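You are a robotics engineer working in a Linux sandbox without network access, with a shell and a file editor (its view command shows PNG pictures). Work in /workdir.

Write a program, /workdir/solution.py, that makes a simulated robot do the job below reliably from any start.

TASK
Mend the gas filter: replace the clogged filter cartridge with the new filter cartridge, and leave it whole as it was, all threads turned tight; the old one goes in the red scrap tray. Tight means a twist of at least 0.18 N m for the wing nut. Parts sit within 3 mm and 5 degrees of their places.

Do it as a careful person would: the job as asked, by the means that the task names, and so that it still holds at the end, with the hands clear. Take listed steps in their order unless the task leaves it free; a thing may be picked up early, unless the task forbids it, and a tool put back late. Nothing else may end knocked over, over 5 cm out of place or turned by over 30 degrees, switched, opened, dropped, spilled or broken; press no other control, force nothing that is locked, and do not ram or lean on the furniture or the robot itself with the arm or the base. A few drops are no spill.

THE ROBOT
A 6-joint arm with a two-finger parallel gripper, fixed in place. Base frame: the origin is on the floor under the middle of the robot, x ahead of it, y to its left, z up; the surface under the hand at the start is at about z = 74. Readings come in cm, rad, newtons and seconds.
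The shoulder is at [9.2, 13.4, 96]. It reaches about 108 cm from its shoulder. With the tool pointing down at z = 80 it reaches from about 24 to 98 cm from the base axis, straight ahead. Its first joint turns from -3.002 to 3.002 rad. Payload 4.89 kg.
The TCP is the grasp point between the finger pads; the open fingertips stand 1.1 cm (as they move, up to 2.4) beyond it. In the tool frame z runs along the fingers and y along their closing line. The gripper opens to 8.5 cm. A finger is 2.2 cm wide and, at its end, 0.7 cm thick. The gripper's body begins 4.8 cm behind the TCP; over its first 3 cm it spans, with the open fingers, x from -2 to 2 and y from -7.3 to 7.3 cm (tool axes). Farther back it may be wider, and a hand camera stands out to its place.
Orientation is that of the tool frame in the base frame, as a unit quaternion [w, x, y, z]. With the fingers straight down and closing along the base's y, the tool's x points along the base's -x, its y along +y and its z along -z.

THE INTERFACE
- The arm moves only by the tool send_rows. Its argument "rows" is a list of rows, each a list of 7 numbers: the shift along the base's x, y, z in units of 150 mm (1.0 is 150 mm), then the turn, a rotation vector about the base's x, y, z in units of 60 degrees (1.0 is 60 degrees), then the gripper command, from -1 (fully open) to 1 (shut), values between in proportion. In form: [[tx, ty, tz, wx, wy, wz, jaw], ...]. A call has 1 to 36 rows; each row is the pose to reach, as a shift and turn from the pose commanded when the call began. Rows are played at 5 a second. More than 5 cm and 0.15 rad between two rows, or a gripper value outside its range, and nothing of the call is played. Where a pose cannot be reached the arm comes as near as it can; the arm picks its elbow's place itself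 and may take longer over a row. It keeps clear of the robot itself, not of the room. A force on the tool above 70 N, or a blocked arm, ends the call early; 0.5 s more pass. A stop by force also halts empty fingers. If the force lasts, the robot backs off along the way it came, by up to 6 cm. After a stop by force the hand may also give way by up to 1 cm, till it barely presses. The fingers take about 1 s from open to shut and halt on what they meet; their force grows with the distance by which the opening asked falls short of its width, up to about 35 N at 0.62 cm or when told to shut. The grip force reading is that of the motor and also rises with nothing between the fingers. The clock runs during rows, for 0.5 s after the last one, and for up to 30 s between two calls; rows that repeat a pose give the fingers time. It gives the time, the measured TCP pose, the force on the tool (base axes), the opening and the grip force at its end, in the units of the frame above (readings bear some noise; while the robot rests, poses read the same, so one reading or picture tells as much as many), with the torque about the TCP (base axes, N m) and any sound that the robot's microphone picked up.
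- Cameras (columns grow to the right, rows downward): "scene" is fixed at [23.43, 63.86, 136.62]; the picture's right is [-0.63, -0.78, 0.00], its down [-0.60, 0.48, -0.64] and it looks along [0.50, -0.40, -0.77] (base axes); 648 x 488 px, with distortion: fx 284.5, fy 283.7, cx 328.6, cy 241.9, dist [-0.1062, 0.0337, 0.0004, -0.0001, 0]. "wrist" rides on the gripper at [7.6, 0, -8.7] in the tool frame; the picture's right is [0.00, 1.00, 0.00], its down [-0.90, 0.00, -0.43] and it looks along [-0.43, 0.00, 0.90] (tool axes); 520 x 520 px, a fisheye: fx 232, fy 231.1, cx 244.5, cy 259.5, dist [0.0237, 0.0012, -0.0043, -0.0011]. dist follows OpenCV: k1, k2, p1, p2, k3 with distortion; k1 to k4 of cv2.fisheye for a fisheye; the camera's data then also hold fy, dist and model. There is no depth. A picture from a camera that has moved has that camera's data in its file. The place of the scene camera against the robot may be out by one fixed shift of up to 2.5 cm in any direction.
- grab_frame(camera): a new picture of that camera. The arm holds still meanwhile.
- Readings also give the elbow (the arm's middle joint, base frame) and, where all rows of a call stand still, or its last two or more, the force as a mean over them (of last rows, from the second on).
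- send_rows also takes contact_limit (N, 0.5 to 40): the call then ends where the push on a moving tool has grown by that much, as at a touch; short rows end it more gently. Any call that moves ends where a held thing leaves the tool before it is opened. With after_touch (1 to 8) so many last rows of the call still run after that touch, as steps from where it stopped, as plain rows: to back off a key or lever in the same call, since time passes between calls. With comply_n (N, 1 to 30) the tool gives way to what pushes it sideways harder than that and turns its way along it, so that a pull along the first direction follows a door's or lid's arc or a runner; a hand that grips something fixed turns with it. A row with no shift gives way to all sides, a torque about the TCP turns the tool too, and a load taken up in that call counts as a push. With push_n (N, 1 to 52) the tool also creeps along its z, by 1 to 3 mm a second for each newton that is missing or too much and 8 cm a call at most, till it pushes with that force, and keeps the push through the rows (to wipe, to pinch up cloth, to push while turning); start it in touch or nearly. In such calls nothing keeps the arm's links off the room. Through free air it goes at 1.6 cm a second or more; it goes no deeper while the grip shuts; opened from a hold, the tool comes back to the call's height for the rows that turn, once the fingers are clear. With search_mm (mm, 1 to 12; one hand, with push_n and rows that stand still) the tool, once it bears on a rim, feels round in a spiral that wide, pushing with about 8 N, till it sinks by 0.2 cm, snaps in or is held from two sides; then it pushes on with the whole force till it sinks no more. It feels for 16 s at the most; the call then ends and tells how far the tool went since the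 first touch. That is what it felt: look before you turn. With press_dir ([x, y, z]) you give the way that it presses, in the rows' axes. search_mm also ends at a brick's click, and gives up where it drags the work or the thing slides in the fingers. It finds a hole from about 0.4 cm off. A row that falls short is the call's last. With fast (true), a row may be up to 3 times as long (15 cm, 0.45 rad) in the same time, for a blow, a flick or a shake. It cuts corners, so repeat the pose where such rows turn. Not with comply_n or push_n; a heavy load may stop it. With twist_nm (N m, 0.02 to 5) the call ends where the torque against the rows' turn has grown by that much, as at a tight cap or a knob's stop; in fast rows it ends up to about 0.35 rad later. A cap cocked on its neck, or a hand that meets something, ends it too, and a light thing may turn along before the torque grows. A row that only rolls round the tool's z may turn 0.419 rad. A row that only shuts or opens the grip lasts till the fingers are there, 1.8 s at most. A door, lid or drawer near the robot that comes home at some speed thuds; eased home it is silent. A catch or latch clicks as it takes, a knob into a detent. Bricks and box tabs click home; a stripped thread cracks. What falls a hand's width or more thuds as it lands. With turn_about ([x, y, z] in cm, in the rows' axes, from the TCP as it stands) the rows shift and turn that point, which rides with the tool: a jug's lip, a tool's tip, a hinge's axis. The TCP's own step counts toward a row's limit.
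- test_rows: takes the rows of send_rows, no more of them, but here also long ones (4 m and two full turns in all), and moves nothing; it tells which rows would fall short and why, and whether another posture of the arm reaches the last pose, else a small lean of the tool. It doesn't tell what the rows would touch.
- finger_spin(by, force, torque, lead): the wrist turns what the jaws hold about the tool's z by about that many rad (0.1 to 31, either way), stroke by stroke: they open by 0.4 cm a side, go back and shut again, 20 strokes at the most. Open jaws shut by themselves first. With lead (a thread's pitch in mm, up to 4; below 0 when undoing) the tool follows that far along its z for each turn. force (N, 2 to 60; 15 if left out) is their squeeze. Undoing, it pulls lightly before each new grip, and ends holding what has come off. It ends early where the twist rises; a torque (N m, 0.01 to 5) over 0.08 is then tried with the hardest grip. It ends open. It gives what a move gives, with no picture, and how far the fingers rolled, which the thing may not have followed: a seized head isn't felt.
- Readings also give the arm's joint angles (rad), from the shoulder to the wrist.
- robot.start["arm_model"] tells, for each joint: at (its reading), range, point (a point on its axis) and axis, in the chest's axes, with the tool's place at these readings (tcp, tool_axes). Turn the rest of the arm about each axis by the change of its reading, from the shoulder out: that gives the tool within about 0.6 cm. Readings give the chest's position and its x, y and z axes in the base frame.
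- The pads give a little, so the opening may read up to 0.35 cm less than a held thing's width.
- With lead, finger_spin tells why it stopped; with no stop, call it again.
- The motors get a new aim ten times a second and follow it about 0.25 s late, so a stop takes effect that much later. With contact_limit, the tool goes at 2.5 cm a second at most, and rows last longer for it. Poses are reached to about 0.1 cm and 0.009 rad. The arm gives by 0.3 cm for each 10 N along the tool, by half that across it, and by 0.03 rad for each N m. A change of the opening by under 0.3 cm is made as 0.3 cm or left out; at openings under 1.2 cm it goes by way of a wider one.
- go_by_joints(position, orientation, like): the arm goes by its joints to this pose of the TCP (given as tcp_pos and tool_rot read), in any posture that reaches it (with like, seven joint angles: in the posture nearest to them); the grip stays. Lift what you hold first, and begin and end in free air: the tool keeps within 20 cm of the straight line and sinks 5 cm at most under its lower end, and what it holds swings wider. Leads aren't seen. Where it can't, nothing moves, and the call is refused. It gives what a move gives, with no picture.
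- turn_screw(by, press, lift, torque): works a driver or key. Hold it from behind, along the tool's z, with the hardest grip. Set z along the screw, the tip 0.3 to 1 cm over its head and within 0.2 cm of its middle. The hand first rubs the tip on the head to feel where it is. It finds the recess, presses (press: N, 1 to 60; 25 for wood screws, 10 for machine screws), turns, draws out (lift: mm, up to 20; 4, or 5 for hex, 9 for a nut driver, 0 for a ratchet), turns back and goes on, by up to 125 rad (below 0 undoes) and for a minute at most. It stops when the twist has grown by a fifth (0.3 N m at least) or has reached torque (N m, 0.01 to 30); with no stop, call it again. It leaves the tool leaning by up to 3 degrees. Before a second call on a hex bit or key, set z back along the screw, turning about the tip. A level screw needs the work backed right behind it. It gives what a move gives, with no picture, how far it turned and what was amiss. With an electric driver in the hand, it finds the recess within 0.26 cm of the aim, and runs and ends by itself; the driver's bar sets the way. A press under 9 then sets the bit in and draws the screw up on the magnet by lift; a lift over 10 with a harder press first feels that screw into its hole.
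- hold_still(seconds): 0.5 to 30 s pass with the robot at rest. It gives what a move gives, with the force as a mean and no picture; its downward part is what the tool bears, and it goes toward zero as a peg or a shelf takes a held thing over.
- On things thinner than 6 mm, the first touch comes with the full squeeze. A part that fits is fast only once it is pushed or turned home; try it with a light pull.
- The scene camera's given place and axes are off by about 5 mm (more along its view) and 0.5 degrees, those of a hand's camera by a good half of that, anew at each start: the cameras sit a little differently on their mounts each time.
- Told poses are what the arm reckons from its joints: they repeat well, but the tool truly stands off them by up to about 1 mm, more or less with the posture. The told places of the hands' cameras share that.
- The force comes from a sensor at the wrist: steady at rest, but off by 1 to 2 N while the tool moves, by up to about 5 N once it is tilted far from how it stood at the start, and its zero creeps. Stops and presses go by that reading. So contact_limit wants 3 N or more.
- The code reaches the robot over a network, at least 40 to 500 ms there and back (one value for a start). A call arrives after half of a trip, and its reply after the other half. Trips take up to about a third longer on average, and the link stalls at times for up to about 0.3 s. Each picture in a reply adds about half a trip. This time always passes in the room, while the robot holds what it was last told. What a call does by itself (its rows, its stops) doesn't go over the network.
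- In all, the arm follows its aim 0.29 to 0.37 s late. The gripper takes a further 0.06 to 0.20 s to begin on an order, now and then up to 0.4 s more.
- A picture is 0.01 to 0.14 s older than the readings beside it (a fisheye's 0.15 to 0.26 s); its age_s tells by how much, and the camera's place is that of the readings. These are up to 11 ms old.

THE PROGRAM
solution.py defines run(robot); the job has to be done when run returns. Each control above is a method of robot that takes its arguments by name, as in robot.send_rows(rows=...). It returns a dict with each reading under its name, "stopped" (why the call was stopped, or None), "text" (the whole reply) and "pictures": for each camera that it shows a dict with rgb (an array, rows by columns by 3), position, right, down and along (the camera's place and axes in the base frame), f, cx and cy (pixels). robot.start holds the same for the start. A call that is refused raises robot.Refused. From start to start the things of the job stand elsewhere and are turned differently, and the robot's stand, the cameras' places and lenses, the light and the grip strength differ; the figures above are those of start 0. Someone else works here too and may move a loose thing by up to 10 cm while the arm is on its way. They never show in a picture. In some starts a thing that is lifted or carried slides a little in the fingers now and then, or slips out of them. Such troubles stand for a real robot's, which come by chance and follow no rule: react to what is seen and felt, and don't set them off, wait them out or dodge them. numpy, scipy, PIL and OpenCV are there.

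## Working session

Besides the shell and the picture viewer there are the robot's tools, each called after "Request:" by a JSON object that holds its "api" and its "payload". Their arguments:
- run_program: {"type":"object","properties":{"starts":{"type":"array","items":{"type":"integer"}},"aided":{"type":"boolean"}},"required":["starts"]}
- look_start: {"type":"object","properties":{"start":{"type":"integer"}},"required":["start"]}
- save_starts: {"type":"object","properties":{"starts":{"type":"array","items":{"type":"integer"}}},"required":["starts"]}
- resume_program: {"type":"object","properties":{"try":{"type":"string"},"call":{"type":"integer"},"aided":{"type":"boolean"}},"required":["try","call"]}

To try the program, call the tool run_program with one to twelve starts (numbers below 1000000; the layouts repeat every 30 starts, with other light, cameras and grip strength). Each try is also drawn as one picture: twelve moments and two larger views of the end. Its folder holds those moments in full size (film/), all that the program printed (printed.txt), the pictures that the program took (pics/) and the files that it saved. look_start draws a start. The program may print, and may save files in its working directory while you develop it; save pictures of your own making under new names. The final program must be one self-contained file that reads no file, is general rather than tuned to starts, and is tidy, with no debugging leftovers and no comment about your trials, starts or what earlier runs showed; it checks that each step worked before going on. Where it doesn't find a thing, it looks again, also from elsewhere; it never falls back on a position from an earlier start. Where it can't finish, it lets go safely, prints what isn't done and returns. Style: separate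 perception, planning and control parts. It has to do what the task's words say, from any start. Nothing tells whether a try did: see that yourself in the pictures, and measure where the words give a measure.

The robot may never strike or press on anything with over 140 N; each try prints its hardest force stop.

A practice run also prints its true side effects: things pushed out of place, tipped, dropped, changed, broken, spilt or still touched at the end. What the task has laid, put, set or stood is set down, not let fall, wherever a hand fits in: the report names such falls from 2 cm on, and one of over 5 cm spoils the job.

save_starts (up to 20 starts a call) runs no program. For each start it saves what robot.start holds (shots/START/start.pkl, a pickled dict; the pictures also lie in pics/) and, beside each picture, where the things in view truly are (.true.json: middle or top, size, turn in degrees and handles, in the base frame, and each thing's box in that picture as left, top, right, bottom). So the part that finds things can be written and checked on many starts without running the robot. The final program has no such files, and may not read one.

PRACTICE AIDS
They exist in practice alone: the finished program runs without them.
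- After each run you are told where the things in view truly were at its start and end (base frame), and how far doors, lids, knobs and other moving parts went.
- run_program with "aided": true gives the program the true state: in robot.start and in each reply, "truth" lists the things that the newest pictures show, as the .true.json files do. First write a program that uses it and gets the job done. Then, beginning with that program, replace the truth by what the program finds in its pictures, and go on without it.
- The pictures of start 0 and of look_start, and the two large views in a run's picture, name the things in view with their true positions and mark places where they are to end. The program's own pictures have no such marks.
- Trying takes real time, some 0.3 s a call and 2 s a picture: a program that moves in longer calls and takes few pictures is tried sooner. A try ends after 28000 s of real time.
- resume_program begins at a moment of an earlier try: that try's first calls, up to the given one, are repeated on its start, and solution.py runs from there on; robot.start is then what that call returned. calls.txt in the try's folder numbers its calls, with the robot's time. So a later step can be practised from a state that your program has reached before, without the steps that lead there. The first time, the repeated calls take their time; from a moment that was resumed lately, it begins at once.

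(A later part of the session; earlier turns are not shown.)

```bash
cd /workdir/dev && python fe.py 017
```

```text
1/123 nut t180 l25>-55 dz-0.19 F2 | w0.64 t90 c[0.3 0.1 1.5] low[] => 90
1/143 nut t90 l20>-55 dz-0.29 F4 | w4.33 t90 | w4.33 t90 c[0.3 0.1 1.6] low['0.20'] => 0
1/196 nut t180 l25>-55 dz-0.23 F5 | w4.40 t180 | w4.40 t180 c[ 0.3 -0.1  1.4] low['0.89'] => 119
1/221 nut t119 l35>-55 dz-0.13 F5 | w4.40 t119 | w4.40 t118 c[ 0.2 -0.1  2. ] low['0.09'] => 0
1/274 nut t119 l0>0 dz-0.19 F4 | w4.40 t119 | w4.40 t119 c[0.7 0.  1.5] low['0.04'] => 119
1/299 nut t119 l-15>-15 dz-0.19 F5 | w4.40 t118 | w4.40 t118 c[-0.9  0.   1.5] low['0.04'] => 119
1/325 nut t119 l0>0 dz-0.20 F5 | w4.40 t119 | w4.40 t119 c[0.6 0.  1.5] low['0.08'] => 119
1/350 nut t119 l-20>-20 dz-0.20 F4 | w4.40 t118 | w4.40 t118 c[-1.1 -0.1  1.5] low['0.04'] => 119
1/376 nut t119 l0>0 dz-0.18 F5 | w4.40 t119 | w4.40 t119 c[ 0.7 -0.   1.5] low['0.06'] => 119
1/401 nut t119 l-15>-15 dz-0.16 F5 | w4.40 t118 | w4.40 t119 c[-0.9  0.   1.5] low['0.05'] => 119
1/427 nut t119 l0>0 dz-0.17 F5 | w4.40 t119 | w4.40 t119 c[0.6 0.1 1.5] low['0.06'] => 119
1/452 nut t119 l-20>-20 dz-0.18 F5 | w4.40 t118 | w4.40 t118 c[-1.   0.   1.5] low['0.07'] => 119
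1/478 nut t119 l0>0 dz-0.17 F6 | w4.40 t119 | w4.40 t119 c[0.6 0.1 1.5] low['0.07'] => 119
1/503 nut t119 l-20>-20 dz-0.17 F5 | w4.40 t118 | w4.40 t118 c[-1.  -0.   1.5] low['0.05'] => 119
1/529 nut t119 l0>0 dz-0.18 F6 | w4.40 t119 | w4.40 t119 c[0.6 0.  1.5] low['0.07'] => 119
1/554 nut t119 l-20>-20 dz-0.15 F5 | w4.40 t119 | w4.40 t119 c[-1.1 -0.1  1.5] low['0.05'] => 119
1/580 nut t119 l0>0 dz-0.18 F5 | w4.40 t119 | w4.40 t119 c[0.6 0.1 1.5] low['0.06'] => 119
1/605 nut t119 l-20>-20 dz-0.17 F6 | w4.40 t118 | w4.40 t118 c[-0.9 -0.   1.5] low['0.03'] => 119
1/631 nut t119 l0>0 dz-0.17 F5 | w4.40 t118 | w4.40 t118 c[ 0.6 -0.   1.5] low['0.06'] => 119
1/656 nut t119 l-20>-20 dz-0.17 F5 | w4.40 t119 | w4.40 t119 c[-1.  -0.   1.5] low['0.06'] => 119
1/682 nut t119 l0>0 dz-0.17 F5 | w4.40 t119 | w4.40 t119 c[0.6 0.  1.5] low['0.08'] => 119
1/707 nut t119 l-20>-20 dz-0.18 F5 | w4.40 t119 | w4.40 t119 c[-1.  -0.1  1.5] low['0.06'] => 119
1/733 nut t119 l0>0 dz-0.19 F4 | w4.40 t118 | w4.40 t118 c[0.7 0.  1.5] low['0.07'] => 119
1/758 nut t119 l-20>-20 dz-0.18 F5 | w4.40 t119 | w4.40 t119 c[-1.1  0.   1.5] low['0.07'] => 119
1/784 nut t119 l0>0 dz-0.18 F5 | w4.40 t119 | w4.40 t119 c[0.6 0.1 1.5] low['0.08'] => 119
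1/809 nut t119 l-20>-20 dz-0.18 F5 | w4.40 t118 | w4.40 t118 c[-1.1 -0.   1.5] low['0.05'] => 119
1/835 nut t119 l0>0 dz-0.17 F5 | w4.40 t118 | w4.40 t118 c[0.7 0.  1.5] low['0.07'] => None
3/180 nut t180 l20>-55 dz-0.39 F10 | w4.40 t180 | w4.40 t180 c[ 0.1 -0.2  1.4] low['0.71'] => 119
3/205 nut t119 l30>-55 dz-0.12 F4 | w4.40 t119 c[0.1 0.  2. ] low[] => 119
3/226 nut t119 l-55>35 dz-0.10 F2 | w4.40 t118 | w4.40 t118 c[-0.3 -0.   2.1] low['0.05'] => 0
3/279 nut t119 l35>-55 dz-0.23 F6 | w4.40 t119 c[0.1 0.1 2. ] low[] => 90
3/300 nut t90 l-40>35 dz-0.24 F6 | w4.32 t90 | w4.32 t90 c[-0.1 -0.1  1.9] low[] => 119
3/324 nut t119 l-55>-55 dz-0.14 F6 | w4.40 t118 | w4.40 t118 c[-1.  -0.1  1.2] low[] => 119
3/348 nut t119 l5>5 dz-0.18 F5 | w4.40 t118 | w4.40 t118 c[0.6 0.  1.5] low['0.07'] => 119
3/374 nut t119 l0>0 dz-0.29 F4 | w4.40 t118 c[0.5 0.1 1.5] low[] => 119
3/395 nut t119 l0>0 dz-0.16 F4 | w4.40 t119 | w4.40 t119 c[0.6 0.1 1.5] low['0.07'] => 119
3/420 nut t119 l-15>-15 dz-0.17 F6 | w4.40 t119 | w4.40 t119 c[-0.9 -0.1  1.5] low['0.07'] => 119
3/446 nut t119 l0>0 dz-0.21 F4 | w4.40 t118 | w4.40 t118 c[0.6 0.1 1.5] low['0.07'] => 119
3/471 nut t119 l-20>-20 dz-0.17 F5 | w4.40 t119 | w4.40 t119 c[-1.  -0.   1.5] low['0.06'] => 119
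3/497 nut t119 l-20>-20 dz-0.19 F5 | w4.40 t119 | w4.40 t118 c[-1.  -0.1  1.5] low['0.06'] => 119
3/522 nut t119 l0>0 dz-0.15 F4 | w4.40 t119 c[0.6 0.2 1.5] low[] => 119
3/543 nut t119 l5>5 dz-0.26 F4 | w4.40 t119 | w4.40 t119 c[0.6 0.  1.5] low['0.06'] => 119
3/568 nut t119 l-15>-15 dz-0.20 F5 | w4.40 t119 | w4.40 t119 c[-0.9 -0.1  1.5] low['0.06'] => 119
3/594 nut t119 l0>0 dz-0.25 F3 | w4.40 t119 | w4.40 t119 c[0.5 0.1 1.5] low['0.07'] => 119
3/620 nut t119 l-15>-15 dz-0.21 F5 | w4.40 t119 | w4.40 t119 c[-0.9 -0.1  1.5] low['0.06'] => 119
3/646 nut t119 l0>0 dz-0.20 F4 | w4.40 t119 | w4.40 t119 c[0.6 0.1 1.5] low['0.08'] => 119
3/672 nut t119 l-15>-15 dz-0.22 F5 | w4.40 t118 c[-0.9 -0.1  1.5] low[] => 119
3/694 nut t119 l0>0 dz-0.16 F4 | w4.40 t119 | w4.40 t119 c[0.6 0.2 1.5] low['0.07'] => 119
3/720 nut t119 l-10>-10 dz-0.26 F4 | w4.40 t119 | w4.40 t119 c[-0.7 -0.1  1.5] low['0.06'] => 119
3/746 nut t119 l0>0 dz-0.18 F3 | w4.40 t119 | w4.40 t119 c[0.6 0.  1.5] low['0.08'] => 119
3/772 nut t119 l-10>-10 dz-0.21 F5 | w4.40 t119 | w4.40 t119 c[-0.6  0.   1.6] low['0.05'] => 119
3/798 nut t119 l0>0 dz-0.17 F4 | w4.40 t119 | w4.40 t119 c[0.6 0.1 1.5] low['0.06'] => None
4/130 nut t119 l35>-55 dz-0.24 F4 | w4.40 t118 | w4.40 t118 c[0.2 0.  2. ] low['0.10'] => 0
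4/191 nut t119 l35>-55 dz-0.24 F2 | w4.40 t119 | w4.40 t118 c[ 0.1 -0.2  2. ] low['0.17'] => 0
4/273 nut t90 l35>-55 dz-0.32 F1 | w4.32 t90 | w4.32 t90 c[ 0.2 -0.   1.8] low['0.21'] => 0
4/419 nut t90 l0>0 dz-0.23 F3 | w4.32 t90 | w4.32 t90 c[0.5 0.  1.3] low['0.08'] => 90
4/445 nut t90 l-20>35 dz-0.30 F5 | w4.32 t90 | w4.32 t90 c[-0.2  0.1  1.6] low[] => 0
4/570 nut t119 l-55>35 dz-0.15 F0 | w4.40 t118 | w4.40 t118 c[-0.3 -0.   2.2] low['0.15'] => 0
14/130 nut t90 l-25>35 dz-0.19 F5 | w3.08 t109 c[ 0.  -0.   1.9] low[] => 119
14/150 nut t119 l30>-55 dz-0.13 F3 | w4.41 t119 | w4.41 t119 c[0.1 0.2 2. ] low['0.10'] => 0
14/270 nut t119 l35>-55 dz-0.24 F3 | w4.41 t119 | w4.41 t118 c[ 0.1 -0.   2. ] low['0.12'] => 0
14/389 nut t119 l35>-55 dz-0.15 F2 | w4.41 t118 | w4.41 t118 c[0.2 0.  2. ] low['0.12'] => 0
14/537 nut t90 l30>-55 dz-0.20 F3 | w4.31 t90 | w4.31 t90 c[0.2 0.  1.8] low['0.20'] => 0
14/799 nut t180 l-5>-5 low[] => 180
14/846 nut t180 l-45>35 dz-0.40 F3 | w4.41 t180 | w4.41 t180 c[-0.3 -0.1  1.5] low['0.64'] => 119
14/872 nut t119 l35>-55 dz-0.23 F4 | w4.41 t118 | w4.41 t118 c[ 0.2 -0.   2. ] low['0.05'] => 0
17/125 nut t119 l30>-55 dz-0.24 F5 | w4.40 t119 | w4.40 t119 c[ 0.1 -0.   2. ] low['0.07'] => 0
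17/234 nut t119 l35>-55 dz-0.12 F4 | w4.40 t119 | w4.40 t118 c[ 0.2 -0.1  2. ] low['0.07'] => 0
17/419 nut t180 l25>-55 dz-0.38 F4 | w4.40 t180 | w4.40 t179 c[0.4 0.  1.3] low['0.96'] => 119
17/444 nut t119 l35>-55 dz-0.15 F4 | w4.40 t119 c[0.1 0.  2. ] low[] => 119
17/465 nut t119 l-55>35 dz-0.17 F2 | w4.40 t118 | w4.40 t118 c[-0.3 -0.   2.2] low['0.08'] => 0
17/614 nut t119 l5>5 dz-0.18 F4 | w4.40 t119 | w4.40 t119 c[0.5 0.  1.6] low['0.07'] => 119
17/639 nut t119 l0>0 dz-0.19 F5 | w4.40 t118 | w4.40 t105 c[0.5 0.  1.5] low[] => 119
17/664 nut t119 l0>0 dz-0.24 F5 | w4.40 t119 | w4.40 t119 c[0.5 0.1 1.5] low['0.07'] => 119
17/689 nut t119 l-20>-20 dz-0.23 F4 | w4.40 t119 c[-0.9 -0.1  1.5] low[] => 119
17/711 nut t119 l0>0 dz-0.24 F5 | w4.40 t119 | w4.40 t119 c[0.6 0.1 1.5] low['0.07'] => 119
17/737 nut t119 l-15>-15 dz-0.27 F4 | w4.40 t119 | w4.40 t119 c[-0.9 -0.1  1.5] low['0.06'] => 119
17/763 nut t119 l0>0 dz-0.25 F5 | w4.40 t119 | w4.40 t119 c[0.6 0.1 1.5] low['0.08'] => 119
17/789 nut t119 l-15>-15 dz-0.22 F5 | w4.40 t119 | w4.40 t104 c[-0.8 -0.1  1.5] low['0.35'] => 119
17/815 nut t119 l0>0 dz-0.21 F5 | w4.40 t119 | w4.40 t103 c[ 0.5 -0.1  1.5] low['0.38'] => 119
17/841 nut t119 l-15>-15 dz-0.25 F5 | w4.40 t118 | w4.40 t118 c[-1.  -0.   1.5] low['0.05'] => 119
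17/867 nut t119 l0>0 dz-0.23 F5 | w4.40 t118 | w4.40 t118 c[0.5 0.  1.5] low['0.07'] => 119
17/893 nut t119 l-15>-15 dz-0.24 F5 | w4.40 t119 | w4.40 t119 c[-0.8 -0.1  1.6] low['0.08'] => 119
17/919 nut t119 l0>0 dz-0.24 F5 | w4.40 t119 | w4.40 t119 c[ 0.5 -0.   1.5] low['0.05'] => 119
17/945 nut t119 l-15>-15 dz-0.28 F5 | w4.40 t119 | w4.40 t119 c[-0.9  0.   1.5] low['0.07'] => None
21/128 nut t180 l30>-55 dz-0.42 F5 | w4.40 t180 | w4.40 t180 c[0.3 0.1 1.3] low['0.79'] => 119
21/153 nut t119 l-50>35 dz-0.22 F3 | w4.40 t118 | w4.40 t118 c[-0.2  0.1  2.1] low['0.08'] => 0
21/273 nut t119 l35>-55 dz-0.39 F6 | w4.40 t119 c[0.1 0.1 2. ] low[] => 0
21/322 nut t180 l15>-55 dz-0.52 F3 | w4.40 t180 | w4.40 t180 c[ 0.2 -0.   1.3] low['0.75'] => 119
21/347 nut t119 l35>-55 dz-0.28 F5 | w4.40 t118 | w4.40 t118 c[ 0.2 -0.   1.9] low['-0.05'] => 0
21/466 nut t180 l25>-55 dz-0.33 F4 | w1.76 t179 | w1.76 t179 c[0.4 0.2 1.5] low['-0.23'] => 0
21/585 nut t180 l10>10 dz-0.31 F4 | w1.32 t172 c[1.6 0.  1.2] low[] => 180
21/605 nut t180 l-45>35 dz-0.25 F4 | w1.76 t179 | w1.76 t179 c[-0.3 -0.1  1.6] low['-0.06'] => 0
21/659 nut t90 l-20>35 dz-0.27 F5 | w4.31 t90 | w4.31 t90 c[-0.   0.1  1.6] low[] => 0
21/714 nut t119 l-50>35 dz-0.18 F3 | w4.40 t119 | w4.40 t118 c[-0.2 -0.2  2.2] low['0.18'] => 0
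```

```bash
cd /workdir && ls && cat build.sh && wc -l src/*.py && cat src/p0_head.py
```

```text
build.sh
dev
dump.py
mont.py
pics
runs
shots
solution.py
src
src_v1
start0
#!/bin/bash
# build.sh [dev]: assemble solution.py
cd /workdir; python - "$@" <<'P'
import glob,sys
t='\n\n\n'.join(open(f).read().strip('\n') for f in sorted(glob.glob('src/p*.py')))+'\n'
for a in sys.argv[1:]: t+=open('dev/'+a+'.py').read()
open('solution.py','w').write(t); compile(t,'s','exec'); print(len(t.split('\n')),'lines')
P
  231 src/p0_head.py
  518 src/p1_perc.py
  345 src/p2_plan.py
  118 src/p3_ctrl.py
  571 src/p4_job.py
 1783 total
"""Replace the clogged cartridge of the gas filter with the new one.

The filter is a stack on a centre post: cartridge, swarf catcher ring, bowl, wing nut.
The stack is taken down, the old cartridge is set in the scrap tray, and the stack is
built up again round the new one. A part that leaves the fingers is looked for, stood
upright if it has fallen over, and taken again.

Units are cm, rad, N and N m, in the base frame unless said otherwise.
"""
from dataclasses import dataclass, replace
from functools import cached_property
from itertools import product

import cv2
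import numpy as np
from scipy.optimize import least_squares
from scipy.spatial.transform import Rotation

# ======================================================================================
# The things of the job
# ======================================================================================

UP = np.array([0.0, 0.0, 1.0])
BENCH, GREY, BRASS, RED = range(4)      # colour classes

BENCH_Z = 74.0
STUD_TOP = 11.2                         # heights are above the bench
VALVE_RADIUS = 7.7
VALVE_BLOCKS = ((0.0, 12.4, 8.0, 0.6),  # plate, body, coil, pipe: middle, length, width, height
                (0.0, 6.4, 6.4, 4.7), (5.4, 4.4, 3.2, 4.0), (-4.6, 2.8, 1.4, 3.1))
TRAY_SIZE, TRAY_FLOOR = (14.0, 11.0, 3.0), 0.4
LEAFLET_SIZE = (42.0, 19.3, 26.5)
THREAD_PITCH = 0.125
WING_OUTLINE = ((0.8, 0.3), (1.45, 0.6), (2.0, 1.1), (2.2, 1.6), (2.1, 2.05), (1.7, 2.2), (1.15, 1.85), (0.8, 1.2))
WING_SPAN, WING_HEIGHT = 4.4, 2.2
FLAT_ANGLE = np.pi / 8                  # between the nut's wings and a flat of its hub
FINGER_WIDTH = 2.2


@dataclass(frozen=True)
class Part:
    """A round part; heights are above its own underside."""
    name: str
    radius: float
    height: float
    bore: float         # radius of the hole in its top
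    seat: float         # height of its underside above the bench, when in the filter
    width: float        # between the finger pads
    tips: float         # height of the fingertips when it is gripped
    top: tuple          # colour classes of its top and of its flank
    flank: tuple
    arcs: tuple         # edges that show well: (radius, height, "near" or "far" half)
    wings: tuple = ()

    @cached_property
    def pieces(self):
        """The corners of the convex pieces that it is made of."""
        body = cylinder(np.zeros(3), self.radius, self.height)
        return [body] + [np.array([(side * r, y, z) for r, z in self.wings for y in (-0.18, 0.18)])
                         for side in (1, -1) if self.wings]

    @cached_property
    def corners(self):
        return np.concatenate(self.pieces)

    @cached_property
    def middle(self):
        return self.corners[:, 2].max() / 2 * UP

    @cached_property
    def extent(self):
        """The radius of a ball round its middle that holds it."""
        return float(np.linalg.norm(self.corners - self.middle, axis=1).max())


NUT = Part("wing nut", 0.88, 1.1, 0.42, 10.32, 1.66, 0.2, (GREY, BRASS), (),
           ((0.81, 1.14, "far"), (0.87, 0.02, "near"), (0.37, 1.21, "far"), (0.37, 1.16, "near")), WING_OUTLINE)
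BOWL = Part("filter bowl", 2.7, 5.9, 0.47, 4.42, 5.4, 2.6, (BRASS,), (GREY, BRASS),
            ((2.65, 5.72, "far"), (2.63, 5.82, "near"), (2.72, 0.07, "near"),
             (0.39, 5.96, "near"), (0.4, 5.68, "far")))
RING = Part("swarf catcher ring", 1.5, 1.0, 0.75, 8.8, 3.0, 0.15, (GREY,), (GREY,),
            ((1.45, 1.03, "far"), (1.5, 0.12, "near"), (0.69, 0.95, "near"), (0.68, 0.93, "far")))
NEW_CARTRIDGE = Part("new filter cartridge", 1.9, 4.4, 0.75, 4.4, 3.75, 1.5, (GREY,), (BRASS,),
                     ((1.86, 4.45, "far"), (1.89, 4.24, "near"), (1.88, 0.07, "near"),
                      (0.71, 4.43, "near"), (0.68, 4.2, "far")))
OLD_CARTRIDGE = replace(NEW_CARTRIDGE, name="clogged filter cartridge", flank=(GREY, BRASS))


@dataclass(frozen=True)
class Placement:
    """Where a part is: the middle of its underside, and its axes; a nut's wings lie along the first."""
    foot: np.ndarray
    axes: np.ndarray

    @classmethod
    def upright(cls, foot, wings=0.0):
        return cls(foot, Rotation.from_rotvec(wings * UP).as_matrix())

    @property
    def axis(self):
        return self.axes[:, 2]

    @property
    def wings(self):
        return direction(self.axes[:, 0])

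    @property
    def tilt(self):
        return float(np.arccos(np.clip(self.axis[2], -1, 1)))

    def carry(self, points):
        """Points of the part's own frame, as they lie in this placement."""
        return self.foot + points @ self.axes.T

    def shifted(self, shift):
        return replace(self, foot=self.foot + shift)

    def underside(self, part):
        """The point below the part's middle that is level with its lowest corner."""
        return point(self.carry(part.middle), self.carry(part.corners)[:, 2].min())


@dataclass(frozen=True)
class Pose:
    """A pose of the tool: it faces along yaw, camera behind, fingers tipped forward by lean."""
    pos: np.ndarray
    yaw: float
    lean: float = 0.0

    @cached_property
    def axes(self):
        turn = Rotation.from_euler("ZY", [self.yaw, -self.lean]).as_matrix()
        return turn * [-1.0, 1.0, -1.0]

    def at_height(self, z):
        return replace(self, pos=point(self.pos, z))

    def shifted(self, shift):
        return replace(self, pos=self.pos + shift)

    def towards(self, other, share):
        return Pose(self.pos + share * (other.pos - self.pos),
                    self.yaw + share * (other.yaw - self.yaw),
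                    self.lean + share * (other.lean - self.lean))

    def steps_to(self, other, step, turn_step):
        """Evenly spaced poses up to other, at most step and turn_step apart."""
        turn = np.hypot(other.yaw - self.yaw, other.lean - self.lean)
        count = int(np.ceil(max(np.linalg.norm(other.pos - self.pos) / step, turn / turn_step, 1e-3)))
        return [self.towards(other, k / count) for k in range(1, count + 1)]


@dataclass(frozen=True)
class Hold:
    """How a part sits between the finger pads."""
    part: Part
    inside: Placement   # in the tool frame
    lean: float         # the tool's lean at which the part is to be set down

    @classmethod
    def between(cls, part, place, pose):
        """The hold that a tool at pose has on a part at place."""
        return cls(part, Placement((place.foot - pose.pos) @ pose.axes, pose.axes.T @ place.axes), pose.lean)

    def placement(self, pose):
        return Placement(pose.pos + pose.axes @ self.inside.foot, pose.axes @ self.inside.axes)

    def underside(self, pose):
        return self.placement(pose).underside(self.part)

    def pose_for(self, foot, yaw):
        """The tool's pose that has the part's underside at foot."""
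        pose = Pose(foot, yaw, self.lean)
        return pose.shifted(foot - self.underside(pose))

    def sunk(self, distance):
        """The hold after the part has slid down along its axis."""
        return replace(self, inside=self.inside.shifted(-distance * self.inside.axis))


class JobError(Exception):
    """The job cannot go on."""


class PartLost(Exception):
    """The part is not where it was thought to be."""


def point(xy, z):
    return np.array([xy[0], xy[1], z], float)


def heading(angle):
    """Level unit vectors at these angles."""
    return np.stack([np.cos(angle), np.sin(angle), np.zeros_like(angle, float)], -1)


def direction(vector):
    return float(np.arctan2(vector[1], vector[0]))


def unit(vectors):
    return vectors / np.maximum(np.linalg.norm(vectors, axis=-1, keepdims=True), 1e-9)


def level_distance(a, b):
    return np.linalg.norm(np.asarray(a)[..., :2] - np.asarray(b)[..., :2], axis=-1)


def wrap(angle, period=2 * np.pi):
    return (angle + period / 2) % period - period / 2


def cylinder(foot, radius, height):
    rim = foot + radius * heading(np.linspace(0, 2 * np.pi, 16, endpoint=False))
    return np.concatenate([rim, rim + height * UP])


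def block(foot, turn, middle, length, width, height):
    """The corners of a block that stands on the line through foot, its middle this far along it."""
    corners = product((middle - length / 2, middle + length / 2), (-width / 2, width / 2), (0.0, height))
    return Placement.upright(foot, turn).carry(np.array(list(corners)))


def valve_pieces(foot, turn):
    return [block(foot, turn, *sizes) for sizes in VALVE_BLOCKS]


def fingertip_reach(opening):
    """How far the fingertips stand beyond the TCP; they swing on parallel links."""
    return np.sqrt(5.715 ** 2 - (opening / 2 - 0.45) ** 2) - 3.3
```

```bash
cd /workdir && cat src/p1_perc.py
```

```text
# ======================================================================================
# Perception
# ======================================================================================

def step_up(x, width):
    return 0.5 + 0.5 * np.tanh(x / width)


def sample(image, pixels):
    """Bilinear samples of an image; zero outside it."""
    flat = pixels.reshape(-1, 2).astype(np.float32)
    count = len(flat)
    padded = np.pad(flat, ((0, -count % 256), (0, 0))).reshape(-1, 256, 2)
    values = cv2.remap(image, padded, None, cv2.INTER_LINEAR)
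    return values.reshape((-1,) + image.shape[2:])[:count].reshape(pixels.shape[:-1] + image.shape[2:])


def classify_colours(rgb):
    """Soft colour classes of each pixel, judged against the blue of the bench."""
    logs = np.log(cv2.GaussianBlur(rgb, (0, 0), 0.8) + 0.06 * np.median(rgb) + 1.0)
    warmth = logs[..., 0] - logs[..., 2]
    redness = logs[..., 0] - logs[..., 1]
    blue = warmth < min(-0.15, np.percentile(warmth, 3) + 0.35)
    blue |= warmth <= np.percentile(warmth, 1)
    warmth -= np.median(warmth[blue])
    redness -= np.median(redness[blue])
    bench = step_up(0.27 - warmth, 0.08)
    red = step_up(redness - 0.75 - 0.12 * np.maximum(warmth, 1.0), 0.1)
    brass = step_up(warmth - 0.95, 0.15) * (1 - red)
    grey = np.maximum(1 - bench - red - brass, 0)
    return np.dstack([bench, grey, brass, red]).astype(np.float32)


class View:
    """One picture and the geometry of its camera."""

    def __init__(self, picture, tool=None, opening=None):
        """tool is (position, axes) for the camera that rides on the gripper."""
        self.picture, self.tool, self.opening = picture, tool, opening
        self.eye = np.array(picture["position"])
        self.axes = np.array([picture["right"], picture["down"], picture["along"]]).T
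        rgb = picture["rgb"].astype(np.float32)
        self.colours = classify_colours(rgb)
        level = np.median(rgb[rgb.max(2) > 8])
        self.shades = np.sqrt(cv2.GaussianBlur(rgb, (0, 0), 0.8) / level)

    def correct(self, mount_error):
        """Apply a shift of the camera on its mount, given in its own axes."""
        self.eye = self.picture["position"] + self.axes @ mount_error

    def project(self, points):
        pic = self.picture
        x, y, z = np.moveaxis((points - self.eye) @ self.axes, -1, 0)
        k = np.pad(np.asarray(pic.get("dist", ()), float), (0, 5))
        if pic.get("model") == "fisheye":
            r = np.maximum(np.hypot(x, y), 1e-9)
            t = np.arctan2(r, z)
            scale = t * np.polyval([k[3], k[2], k[1], k[0], 1.0], t * t) / r
            u, v = x * scale, y * scale
        else:
            x, y = x / np.maximum(z, 1e-3), y / np.maximum(z, 1e-3)
            r2 = x * x + y * y
            scale = np.polyval([k[4], k[1], k[0], 1.0], np.minimum(r2, 4.0))
            u = x * scale + 2 * k[2] * x * y + k[3] * (r2 + 2 * x * x)
            v = y * scale + 2 * k[3] * x * y + k[2] * (r2 + 2 * y * y)
        return np.stack([pic["cx"] + pic["f"] * u, pic["cy"] + pic.get("fy", pic["f"]) * v], -1) - 0.5

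    def sees(self, points):
        """Which points lie in the picture and are not behind the gripper."""
        pixels = self.project(points)
        size = np.array(self.colours.shape[1::-1])
        seen = ((pixels > 2) & (pixels < size - 3)).all(-1)
        seen &= unit(points - self.eye) @ self.axes[:, 2] > 0.5
        if self.tool is None:
            return seen
        position, axes = self.tool
        eye, ray = (self.eye - position) @ axes, (points - self.eye) @ axes
        enters, leaves = ((x - eye[0]) / np.minimum(ray[..., 0], -1e-6) for x in (1.25, -1.25))
        passes_tips = (fingertip_reach(self.opening) + 0.3 - eye[2]) / np.maximum(ray[..., 2], 1e-6)
        share = np.minimum(np.minimum(leaves, passes_tips), 1.0)
        finger = (share > enters) & (np.abs(eye[1] + share * ray[..., 1]) > self.opening / 2 - 0.15)
        palm = (enters < 1) & (eye[2] + enters * ray[..., 2] < -3.0)
        return seen & ~finger & ~palm

    def colours_at(self, points):
        """Colour classes at these points; all zero where they are not seen."""
        return sample(self.colours, self.project(points)) * self.sees(points)[..., None]


# ---- Coarse search by colour ---------------------------------------------------------

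def grid_round(middle, reach, step):
    """A square grid of points at the height of middle, indexed [x, y]."""
    ticks = np.arange(-reach, reach + step / 2, step)
    x, y = np.meshgrid(ticks, ticks, indexing="ij")
    return np.stack([x, y, np.zeros_like(x)], -1) + middle


def agreement(views, pattern, classes, places=1):
    """For each place, how well the points pattern(view) show these colour classes."""
    shown, seen, total = np.zeros(places), np.zeros(places), np.zeros(places)
    for view in views:
        points, counted = pattern(view)
        colours = view.colours_at(points) * counted[..., None]
        shown += colours[..., list(classes)].sum((1, 2))
        seen += colours.sum((1, 2))
        total = np.maximum(total, counted.sum(1))
    return (shown + 0.25) / (np.maximum(seen, 0.7 * total) + 0.5)


def facing(feet, axis, eye):
    """Unit vectors across the axis, towards the eye and sideways, and the eye's distance."""
    towards = eye - feet
    towards = towards - (towards @ axis)[..., None] * axis
    near = unit(towards + [1e-4, 2e-4, 3e-4])
    return near, np.cross(axis, near), np.linalg.norm(towards, axis=-1)


def rim_pattern(feet, axis, rims, outside=None):
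    """A pattern of points on rims (radius, height, first angle, last angle, count).

    Angles count from the side of the eye. With outside, a part, the points count only
    where that part does not cover them.
    """
    radius, height, angle = np.concatenate(
        [np.stack([np.full(n, r), np.full(n, h), np.linspace(a, b, n)]) for r, h, a, b, n in rims], 1)

    def pattern(view):
        near, side, _ = facing(feet, axis, view.eye)
        points = (feet[:, None] + height[:, None] * axis
                  + (radius * np.cos(angle))[:, None] * near[:, None]
                  + (radius * np.sin(angle))[:, None] * side[:, None])
        counted = np.ones(points.shape[:2], bool)
        if outside is not None:
            rays = unit(points - view.eye)
            climb = rays @ axis
            climb = np.where(np.abs(climb) < 1e-3, 1e-3, climb)
            for level in np.linspace(0, outside.height, 5):
                crossing = points + rays * ((level - height) / climb)[..., None]
                off_axis = np.linalg.norm(crossing - feet[:, None] - level * axis, axis=-1)
                counted &= off_axis > outside.radius + 0.25
        return points, counted
    return pattern


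def wing_pattern(feet, angles):
    """A pattern of points on the upper edges of the wings of upright nuts."""
    spans = np.array([-2.0, -1.7, -1.4, -1.1, 1.1, 1.4, 1.7, 2.0])
    heights = np.minimum(np.abs(spans) + 0.2, WING_HEIGHT - 0.1)
    points = feet[:, None] + spans[:, None] * heading(angles)[:, None] + heights[:, None] * UP
    return lambda view: (points, np.ones(points.shape[:2], bool))


def standing_score(views, part, feet, ground=BENCH):
    """How much the pictures look like the part standing upright at each of the feet."""
    r, h, bore, count = part.radius, part.height, part.bore, len(feet)
    whole = (-3.0, 3.0)
    face = [(bore + share * (r - bore), h, *whole, 12) for share in (0.35, 0.7)]
    around = [(r + 0.55, level, *whole, 16) for level in (0, h / 2, h)]
    score = agreement(views, rim_pattern(feet, UP, face), part.top, count)
    score *= agreement(views, rim_pattern(feet, UP, around, part), (ground,), count) ** 2
    if part.flank:
        flank = [(0.8 * r, share * h, -0.9, 0.9, 5) for share in (0.15, 0.35, 0.55)]
        slant = np.mean([level_distance(view.eye, feet) > 3 * r for view in views], 0)
        solid = part.top + part.flank
        score *= (slant * agreement(views, rim_pattern(feet, UP, flank), part.flank, count) ** 0.5
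                  + (1 - slant) * agreement(views, rim_pattern(feet, UP, flank), set(solid), count))
    return score


def filter_score(views, feet):
    """How much the pictures look like the closed filter standing at each of the feet."""
    whole, top, count = (-3.0, 3.0), BOWL.seat + BOWL.height, len(feet)
    brass = [(2.1, top, *whole, 14), (2.2, 8.0, -1.2, 1.2, 6), (2.2, 6.0, -1.2, 1.2, 6)]
    beside = [(4.2, top, 1.6, 4.7, 10), (9.0, 0.0, -2.4, 2.4, 14)]
    return (agreement(views, rim_pattern(feet, UP, brass), (BRASS,), count)
            * agreement(views, rim_pattern(feet, UP, [(0.6, top + 1, *whole, 8)]), (GREY,), count) ** 0.3
            * agreement(views, rim_pattern(feet, UP, [(3.8, 0.5, *whole, 14)]), (GREY, BRASS), count)
            * agreement(views, rim_pattern(feet, UP, beside), (BENCH,), count) ** 0.5)


def best_place(views, score, middle, reach, step, probe, allowed=None):
    """The best scoring place near middle and its score; only places with something at probe count."""
    feet = grid_round(middle, reach, step).reshape(-1, 3)
    colours = np.array([view.colours_at(feet + probe) for view in views])
    likely = colours[..., BENCH].sum(0) < 0.6 * colours.sum((0, 2))
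    if allowed is not None:
        likely &= allowed(feet)
    feet = feet[likely]
    if not len(feet):
        return middle, 0.0
    scores = np.concatenate([score(views, chunk) for chunk in np.array_split(feet, len(feet) // 2000 + 1)])
    return feet[scores.argmax()], float(scores.max())


def colour_map(views, middle, reach, step):
    """A grid, and on it the colour classes that each view shows there."""
    grid = grid_round(middle, reach, step)
    return grid, np.array([view.colours_at(grid) for view in views])


def match_shape(grid, layers, angles):
    """Best place and turn of a flat shape: layers are (map, mask(along, across)) pairs."""
    step = grid[1, 0, 0] - grid[0, 0, 0]
    offsets = grid_round(np.zeros(3), step * np.ceil(27 / step), step)
    best = (0.0, grid[0, 0], 0.0)
    for angle in angles:
        along, across = offsets @ heading(angle), offsets @ heading(angle + np.pi / 2)
        score = 1.0
        for layer, mask in layers:
            kernel = mask(along, across).astype(np.float32)
            score = score * cv2.filter2D(layer.astype(np.float32), -1, kernel / kernel.sum(),
                                         borderType=cv2.BORDER_CONSTANT)
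        peak = np.unravel_index(score.argmax(), score.shape)
        if score[peak] > best[0]:
            best = (float(score[peak]), grid[peak], angle)
    return best


def find_tray(view, middle, reach, step):
    """The tray's (middle, turn), or None."""
    grid, (colours,) = colour_map([view], middle + 0.7 * TRAY_SIZE[2] * UP, reach, step)

    def beyond(along, across):
        return np.maximum(np.abs(along) - TRAY_SIZE[0] / 2, np.abs(across) - TRAY_SIZE[1] / 2)

    score, place, angle = match_shape(
        grid, [(colours[..., RED], lambda a, b: beyond(a, b) < 0),
               (1 - colours[..., RED], lambda a, b: (beyond(a, b) > 0) & (beyond(a, b) < 2)),
               (0.5 + 0.5 * colours[..., BENCH], lambda a, b: (beyond(a, b) > 2) & (beyond(a, b) < 5))],
        np.radians(np.arange(0, 180, 6)))
    return (point(place, middle[2]), angle) if score > 0.25 else None


def shows_tray_floor(view, middle):
    """Whether the view shows red, and no bench, round middle."""
    shown = view.colours_at(grid_round(middle, 3.0, 0.5)).sum((0, 1))
    return shown[RED] > 10 * shown[BENCH] + 10


def find_leaflet(views, middle):
    """The middle of the leaflet's front foot and the direction behind it, or None."""
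    grid, colours = colour_map(views, middle, 65, 1.0)
    bench = colours[..., BENCH].max(0)
    covered = (1 - bench) * (colours.sum(3).max(0) > 0.5)
    half = LEAFLET_SIZE[0] / 2
    score, place, angle = match_shape(
        grid, [(covered, lambda t, s: (t > 0) & (t < 4) & (np.abs(s) < half)),
               (bench, lambda t, s: (t < 0) & (t > -3) & (np.abs(s) < half)),
               (1 - covered, lambda t, s: (np.abs(t - 1) < 2) & (np.abs(s - half - 2.5) < 2)),
               (1 - covered, lambda t, s: (np.abs(t - 1) < 2) & (np.abs(s + half + 2.5) < 2))],
        np.radians(np.arange(0, 360, 3)))
    return (place, angle) if score > 0.4 else None


def bare_bench(views, middle):
    """A grid round middle, and how far bare bench is seen to extend round each point of it."""
    step = 0.5
    grid, colours = colour_map(views, middle, 50, step)
    bare = (colours[..., BENCH].max(0) > 0.5).astype(np.uint8)
    bare = np.pad(cv2.medianBlur(bare, 3), 1)
    return grid, step * cv2.distanceTransform(bare, cv2.DIST_L2, 5)[1:-1, 1:-1]


def wing_angle(views, foot, ground):
    """The line of the wings of a nut that stands at foot, and how plainly they show."""
    angles = np.radians(np.arange(0, 180, 2.0))
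    feet = np.tile(foot, (len(angles), 1))
    others = [c for c in (BENCH, GREY, BRASS) if c != ground] if ground == BENCH else [GREY]
    score = agreement(views, wing_pattern(feet, angles), others, len(angles))
    score = sum(np.roll(score, k) for k in range(-3, 4)) / 7
    return float(angles[score.argmax()]), float(score.max() - np.median(score))


# ---- Fine fit to edges ---------------------------------------------------------------

def outline(part, place, eye):
    """Points on the edges of the part, the edges' directions there, and which face the eye."""
    near, side, distance = facing(place.foot, place.axis, eye)
    points, tangents, visible = [], [], []
    for radius, height, half in part.arcs:
        count = int(np.clip(12 * radius, 9, 26))
        angle = np.linspace(-1.45, 1.45, count) + (np.pi if half == "far" else 0)
        cos, sin = np.cos(angle)[:, None], np.sin(angle)[:, None]
        points.append(place.foot + height * place.axis + radius * (cos * near + sin * side))
        tangents.append(cos * side - sin * near)
        visible.append((height > part.height / 2) | (cos[:, 0] * distance > 1.3 * radius))
    return np.concatenate(points), np.concatenate(tangents), np.concatenate(visible)


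def edge_normals(view, points, tangents):
    pixels = view.project(points)
    along = unit(view.project(points + 0.02 * tangents) - pixels)
    return pixels, along[..., ::-1] * [1.0, -1.0]


def edge_strength(view, pixels, normals):
    """How sharply the colour changes across these pixels: 0 to 1."""
    along = normals[..., ::-1] * [1.0, -1.0]
    change = sum(sample(view.shades, pixels + k * along + normals)
                 - sample(view.shades, pixels + k * along - normals) for k in (-1.2, 0.0, 1.2))
    size = np.linalg.norm(change, axis=-1) / 3
    return size / (size + 0.08)


def edge_score(view, part, place, shifts):
    """How well the part's outline lies on edges of the picture, for each shift of it."""
    points, tangents, visible = outline(part, place, view.eye)
    points = points[visible] + shifts[:, None]
    seen = view.sees(points)
    strength = edge_strength(view, *edge_normals(view, points, tangents[visible]))
    return (strength * seen).sum(1) / np.maximum(seen.sum(1), 0.6 * visible.sum())


def nearest_edges(view, part, place, reach):
    """For each outline point: the edge found within reach pixels, its normal and its weight."""
    points, tangents, visible = outline(part, place, view.eye)
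    pixels, normals = edge_normals(view, points, tangents)
    offsets = np.arange(-reach, reach + 0.01, 0.25)
    strength = edge_strength(view, pixels[:, None] + offsets[:, None] * normals[:, None], normals[:, None])
    peaks = np.pad((strength[:, 1:-1] >= strength[:, :-2]) & (strength[:, 1:-1] > strength[:, 2:]),
                   ((0, 0), (1, 1)))
    merit = strength * peaks * np.exp(-0.5 * (offsets / reach) ** 2)
    weights = merit.max(1) * visible * view.sees(points)
    return pixels + offsets[merit.argmax(1)][:, None] * normals, normals, weights


def fit_edges(view, part, place_of, spreads):
    """Values, each about its spread or less, that lay the outline at place_of(values) on edges.

    Also gives the share of the outline that then lies on edges.
    """
    values = np.zeros(len(spreads))
    for reach in (3.0, 2.0, 2.0):
        found, normals, weights = nearest_edges(view, part, place_of(values), reach)

        def misses(trial):
            return ((view.project(outline(part, place_of(trial), view.eye)[0]) - found) * normals).sum(1)

        def residuals(trial):
            miss = misses(trial)
            return np.concatenate([2.0 * weights * miss / (1 + (miss / 0.6) ** 2) ** 0.35, trial / spreads])

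        values = least_squares(residuals, values, x_scale=spreads, max_nfev=15).x
    on_edge = (np.abs(misses(values)) < 0.8) & (weights > 0.2)
    return values, float(on_edge.sum() / max((weights > 0).sum(), 0.4 * len(weights)))


def refine_standing(view, part, foot, reach, depth=0.0):
    """The exact foot of a part that stands within reach of foot, and the quality of the fit.

    Its distance from the camera may be out by up to depth.
    """
    ray = unit(foot + part.height * UP - view.eye)
    level = grid_round(np.zeros(3), reach, min(0.08, reach / 8)).reshape(-1, 3)
    shifts = np.concatenate([level + farther * ray for farther in np.arange(-depth, depth + 0.01, 0.3)])
    foot = foot + shifts[edge_score(view, part, Placement.upright(foot), shifts).argmax()]
    spreads = np.array([0.5, 0.5, 0.02 + depth])
    shift, quality = fit_edges(view, part, lambda shift: Placement.upright(foot + shift), spreads)
    return foot + shift, quality


def fit_height(views, part, foot, lowest, highest, reach=0.0):
    """The foot of an upright part that is between lowest and highest above foot, and the fit's score.

    It may be up to reach off to the side.
    """
    level = grid_round(np.zeros(3), reach, 0.1).reshape(-1, 3)
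    rises = np.arange(lowest, highest + 0.01, 0.1 if reach else 0.04)
    scores = np.array([np.mean([edge_score(view, part, Placement.upright(foot + rise * UP), level)
                                for view in views], 0) for rise in rises])
    rise, side = np.unravel_index(scores.argmax(), scores.shape)
    return foot + rises[rise] * UP + level[side], float(scores.max())


def calibrate(views, foot):
    """The wrist camera's mount error and the bowl's foot, from views all round the closed filter.

    Also gives the number of views that agree with them.
    """
    lid = replace(BOWL, arcs=BOWL.arcs[:2])
    error = np.zeros(3)
    for reach, depth in ((1.2, 0.9), (0.4, 0.3)):
        for view in views:
            view.correct(error)
        fits = [refine_standing(view, lid, foot, reach, depth) for view in views]
        good = np.array([quality > 0.65 for _, quality in fits])

        def misses(values):
            return np.array([seen + view.axes @ (values[:3] - error) - point(values[3:], foot[2])
                             for view, (seen, _) in zip(views, fits)]) * good[:, None]

        values = least_squares(lambda values: np.append(misses(values), 0.05 * values[:3]),
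                               np.append(error, foot[:2]), loss="soft_l1", f_scale=0.06).x
        agreeing = int((good & (np.linalg.norm(misses(values), axis=1) < 0.25)).sum())
        error, foot = values[:3], point(values[3:], foot[2])
    for view in views:
        view.correct(error)
    return error, foot, agreeing


# ---- Parts in any attitude, by their silhouettes -------------------------------------

class TopView:
    """A picture redrawn on a level plane: 1 where a thing shows, -1 on bench or tray, else 0.

    The known pieces are left out.
    """

    def __init__(self, view, middle, reach, step, known=()):
        self.eye, self.step = view.eye, step
        self.grid = grid_round(middle, reach, step)
        hidden = self.grown(self.silhouette(known), 0.25)
        self.evidence = (view.colours_at(self.grid) @ [-1.0, 1.0, 1.0, -1.0] * (1 - hidden)).astype(np.float32)

    def silhouette(self, pieces):
        mask, origin = np.zeros(self.grid.shape[:2], np.uint8), self.grid[0, 0]
        for corners in pieces:
            rays = corners - self.eye
            flat = self.eye + rays * (origin[2] - self.eye[2]) / np.minimum(rays[:, 2:], -1.0)
            cells = 16 * (flat - origin)[:, 1::-1] / self.step
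            cv2.fillConvexPoly(mask, cv2.convexHull(cells.astype(np.int32)), 1, shift=4)
        return mask

    def disc(self, radius):
        size = 2 * int(round(radius / self.step)) + 1
        return cv2.getStructuringElement(cv2.MORPH_ELLIPSE, (size, size))

    def grown(self, mask, margin):
        return cv2.dilate(mask, self.disc(margin))

    def gain(self, pieces):
        """The area that speaks for these pieces, less that which speaks against them."""
        return float(self.evidence[self.silhouette(pieces) > 0].sum()) * self.step ** 2

    def within(self, radius):
        """Round each point, the area where a thing shows and the area where anything does."""
        kernel = self.disc(radius).astype(np.float32) * self.step ** 2
        return np.array([cv2.filter2D(layer, -1, kernel, borderType=cv2.BORDER_CONSTANT)
                         for layer in (np.maximum(self.evidence, 0), np.abs(self.evidence))])


def find_valve_turn(views, foot):
    """The direction from the filter's axis to the valve's coil."""
    tops = [TopView(view, foot, 12, 0.2) for view in views]
    return max(np.radians(np.arange(0, 360, 2.0)),
               key=lambda turn: sum(top.gain(valve_pieces(foot, turn)) for top in tops))


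def likely_spots(views, part, middle, reach, known, count=3):
    """The places near middle where something unknown of about the part's size shows, best first."""
    tops = [TopView(view, point(middle, BENCH_Z + 0.8 * part.radius), reach, 0.2, known) for view in views]
    inner, near, far = (sum(top.within(radius) for top in tops)
                        for radius in (0.9 * part.radius, 1.25 * part.extent, 1.25 * part.extent + 1.5))
    around = far - near
    score = inner[0] / (inner[1] + part.radius ** 2) * (1 - around[0] / (around[1] + 0.5)) ** 3
    grid, spots = tops[0].grid, []
    score *= 1 - 0.3 * level_distance(grid, middle) / reach
    while len(spots) < count and score.max() > 0.2:
        spots.append(point(grid[np.unravel_index(score.argmax(), score.shape)], BENCH_Z))
        score *= level_distance(grid, spots[-1]) > 2 * part.extent
    return spots


def climb(score, values, steps, halvings):
    """Search along one value at a time for the highest score; gives the score and the values."""
    best = score(values)
    for moves in (np.diag(steps)[np.nonzero(steps)] / 2 ** k for k in range(halvings + 1)):
        improved = True
        while improved:
            improved = False
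            for move in (*moves, *-moves):
                trial = score(values + move)
                if trial > best + 1e-4:
                    best, values, improved = trial, values + move, True
    return best, values


def fit_silhouette(views, part, spot, known):
    """The placement near spot that best explains the silhouettes, and how well: 0 to 1."""
    tops = [TopView(view, spot + part.radius * UP, 3 + 2 * part.extent, part.extent / 32, known) for view in views]

    def placement(start, values):
        """start turned by values[3:], with its underside at spot + values[:3]."""
        place = Placement(spot, (Rotation.from_rotvec(values[3:]) * start).as_matrix())
        return place.shifted(spot + point(values, abs(values[2])) - place.underside(part))

    def fit(start, values, steps, halvings):
        def score(values):
            place = placement(start, values)
            gain = np.mean([top.gain([place.carry(piece) for piece in part.pieces]) for top in tops])
            return gain / part.extent ** 2 - 0.03 * abs(values[2])

        return *climb(score, values, np.array(steps), halvings), start

    def match(place):
        shown = missed = area = 0.0
        for top in tops:
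            inside = top.silhouette([place.carry(piece) for piece in part.pieces])
            beside = top.grown(inside, 1.2) - inside
            shown += (np.maximum(top.evidence, 0) * inside).sum()
            missed += (np.maximum(-top.evidence, 0) * inside + np.maximum(top.evidence, 0) * beside).sum()
            area += inside.sum()
        return float(shown / max(shown + missed, 0.4 * area, 1.0))

    turns = np.radians(np.arange(0, 360 if part is NUT else 180, 30))
    best = []
    for tilt, tries, freedom in ((0.0, turns[:6 if part is NUT else 1], 0.0), (np.pi / 2, turns, 1.0)):
        rough = [fit(Rotation.from_euler("ZX", [turn, tilt]), np.zeros(6), [0.8, 0.8, 0, 0, 0, 0.2], 1)
                 for turn in tries]
        rough.sort(key=lambda result: -result[0])
        steps = [0.3, 0.3, 0.3 * freedom, 0.2 * freedom, 0.2 * freedom, 0.2]
        _, values, start = max((fit(start, values, steps, 3) for _, values, start in rough[:3]),
                               key=lambda result: result[0])
        place = placement(start, values)
        best.append((place, match(place)))
    standing, fallen = best
    return standing if standing[1] > fallen[1] - 0.04 else fallen
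```

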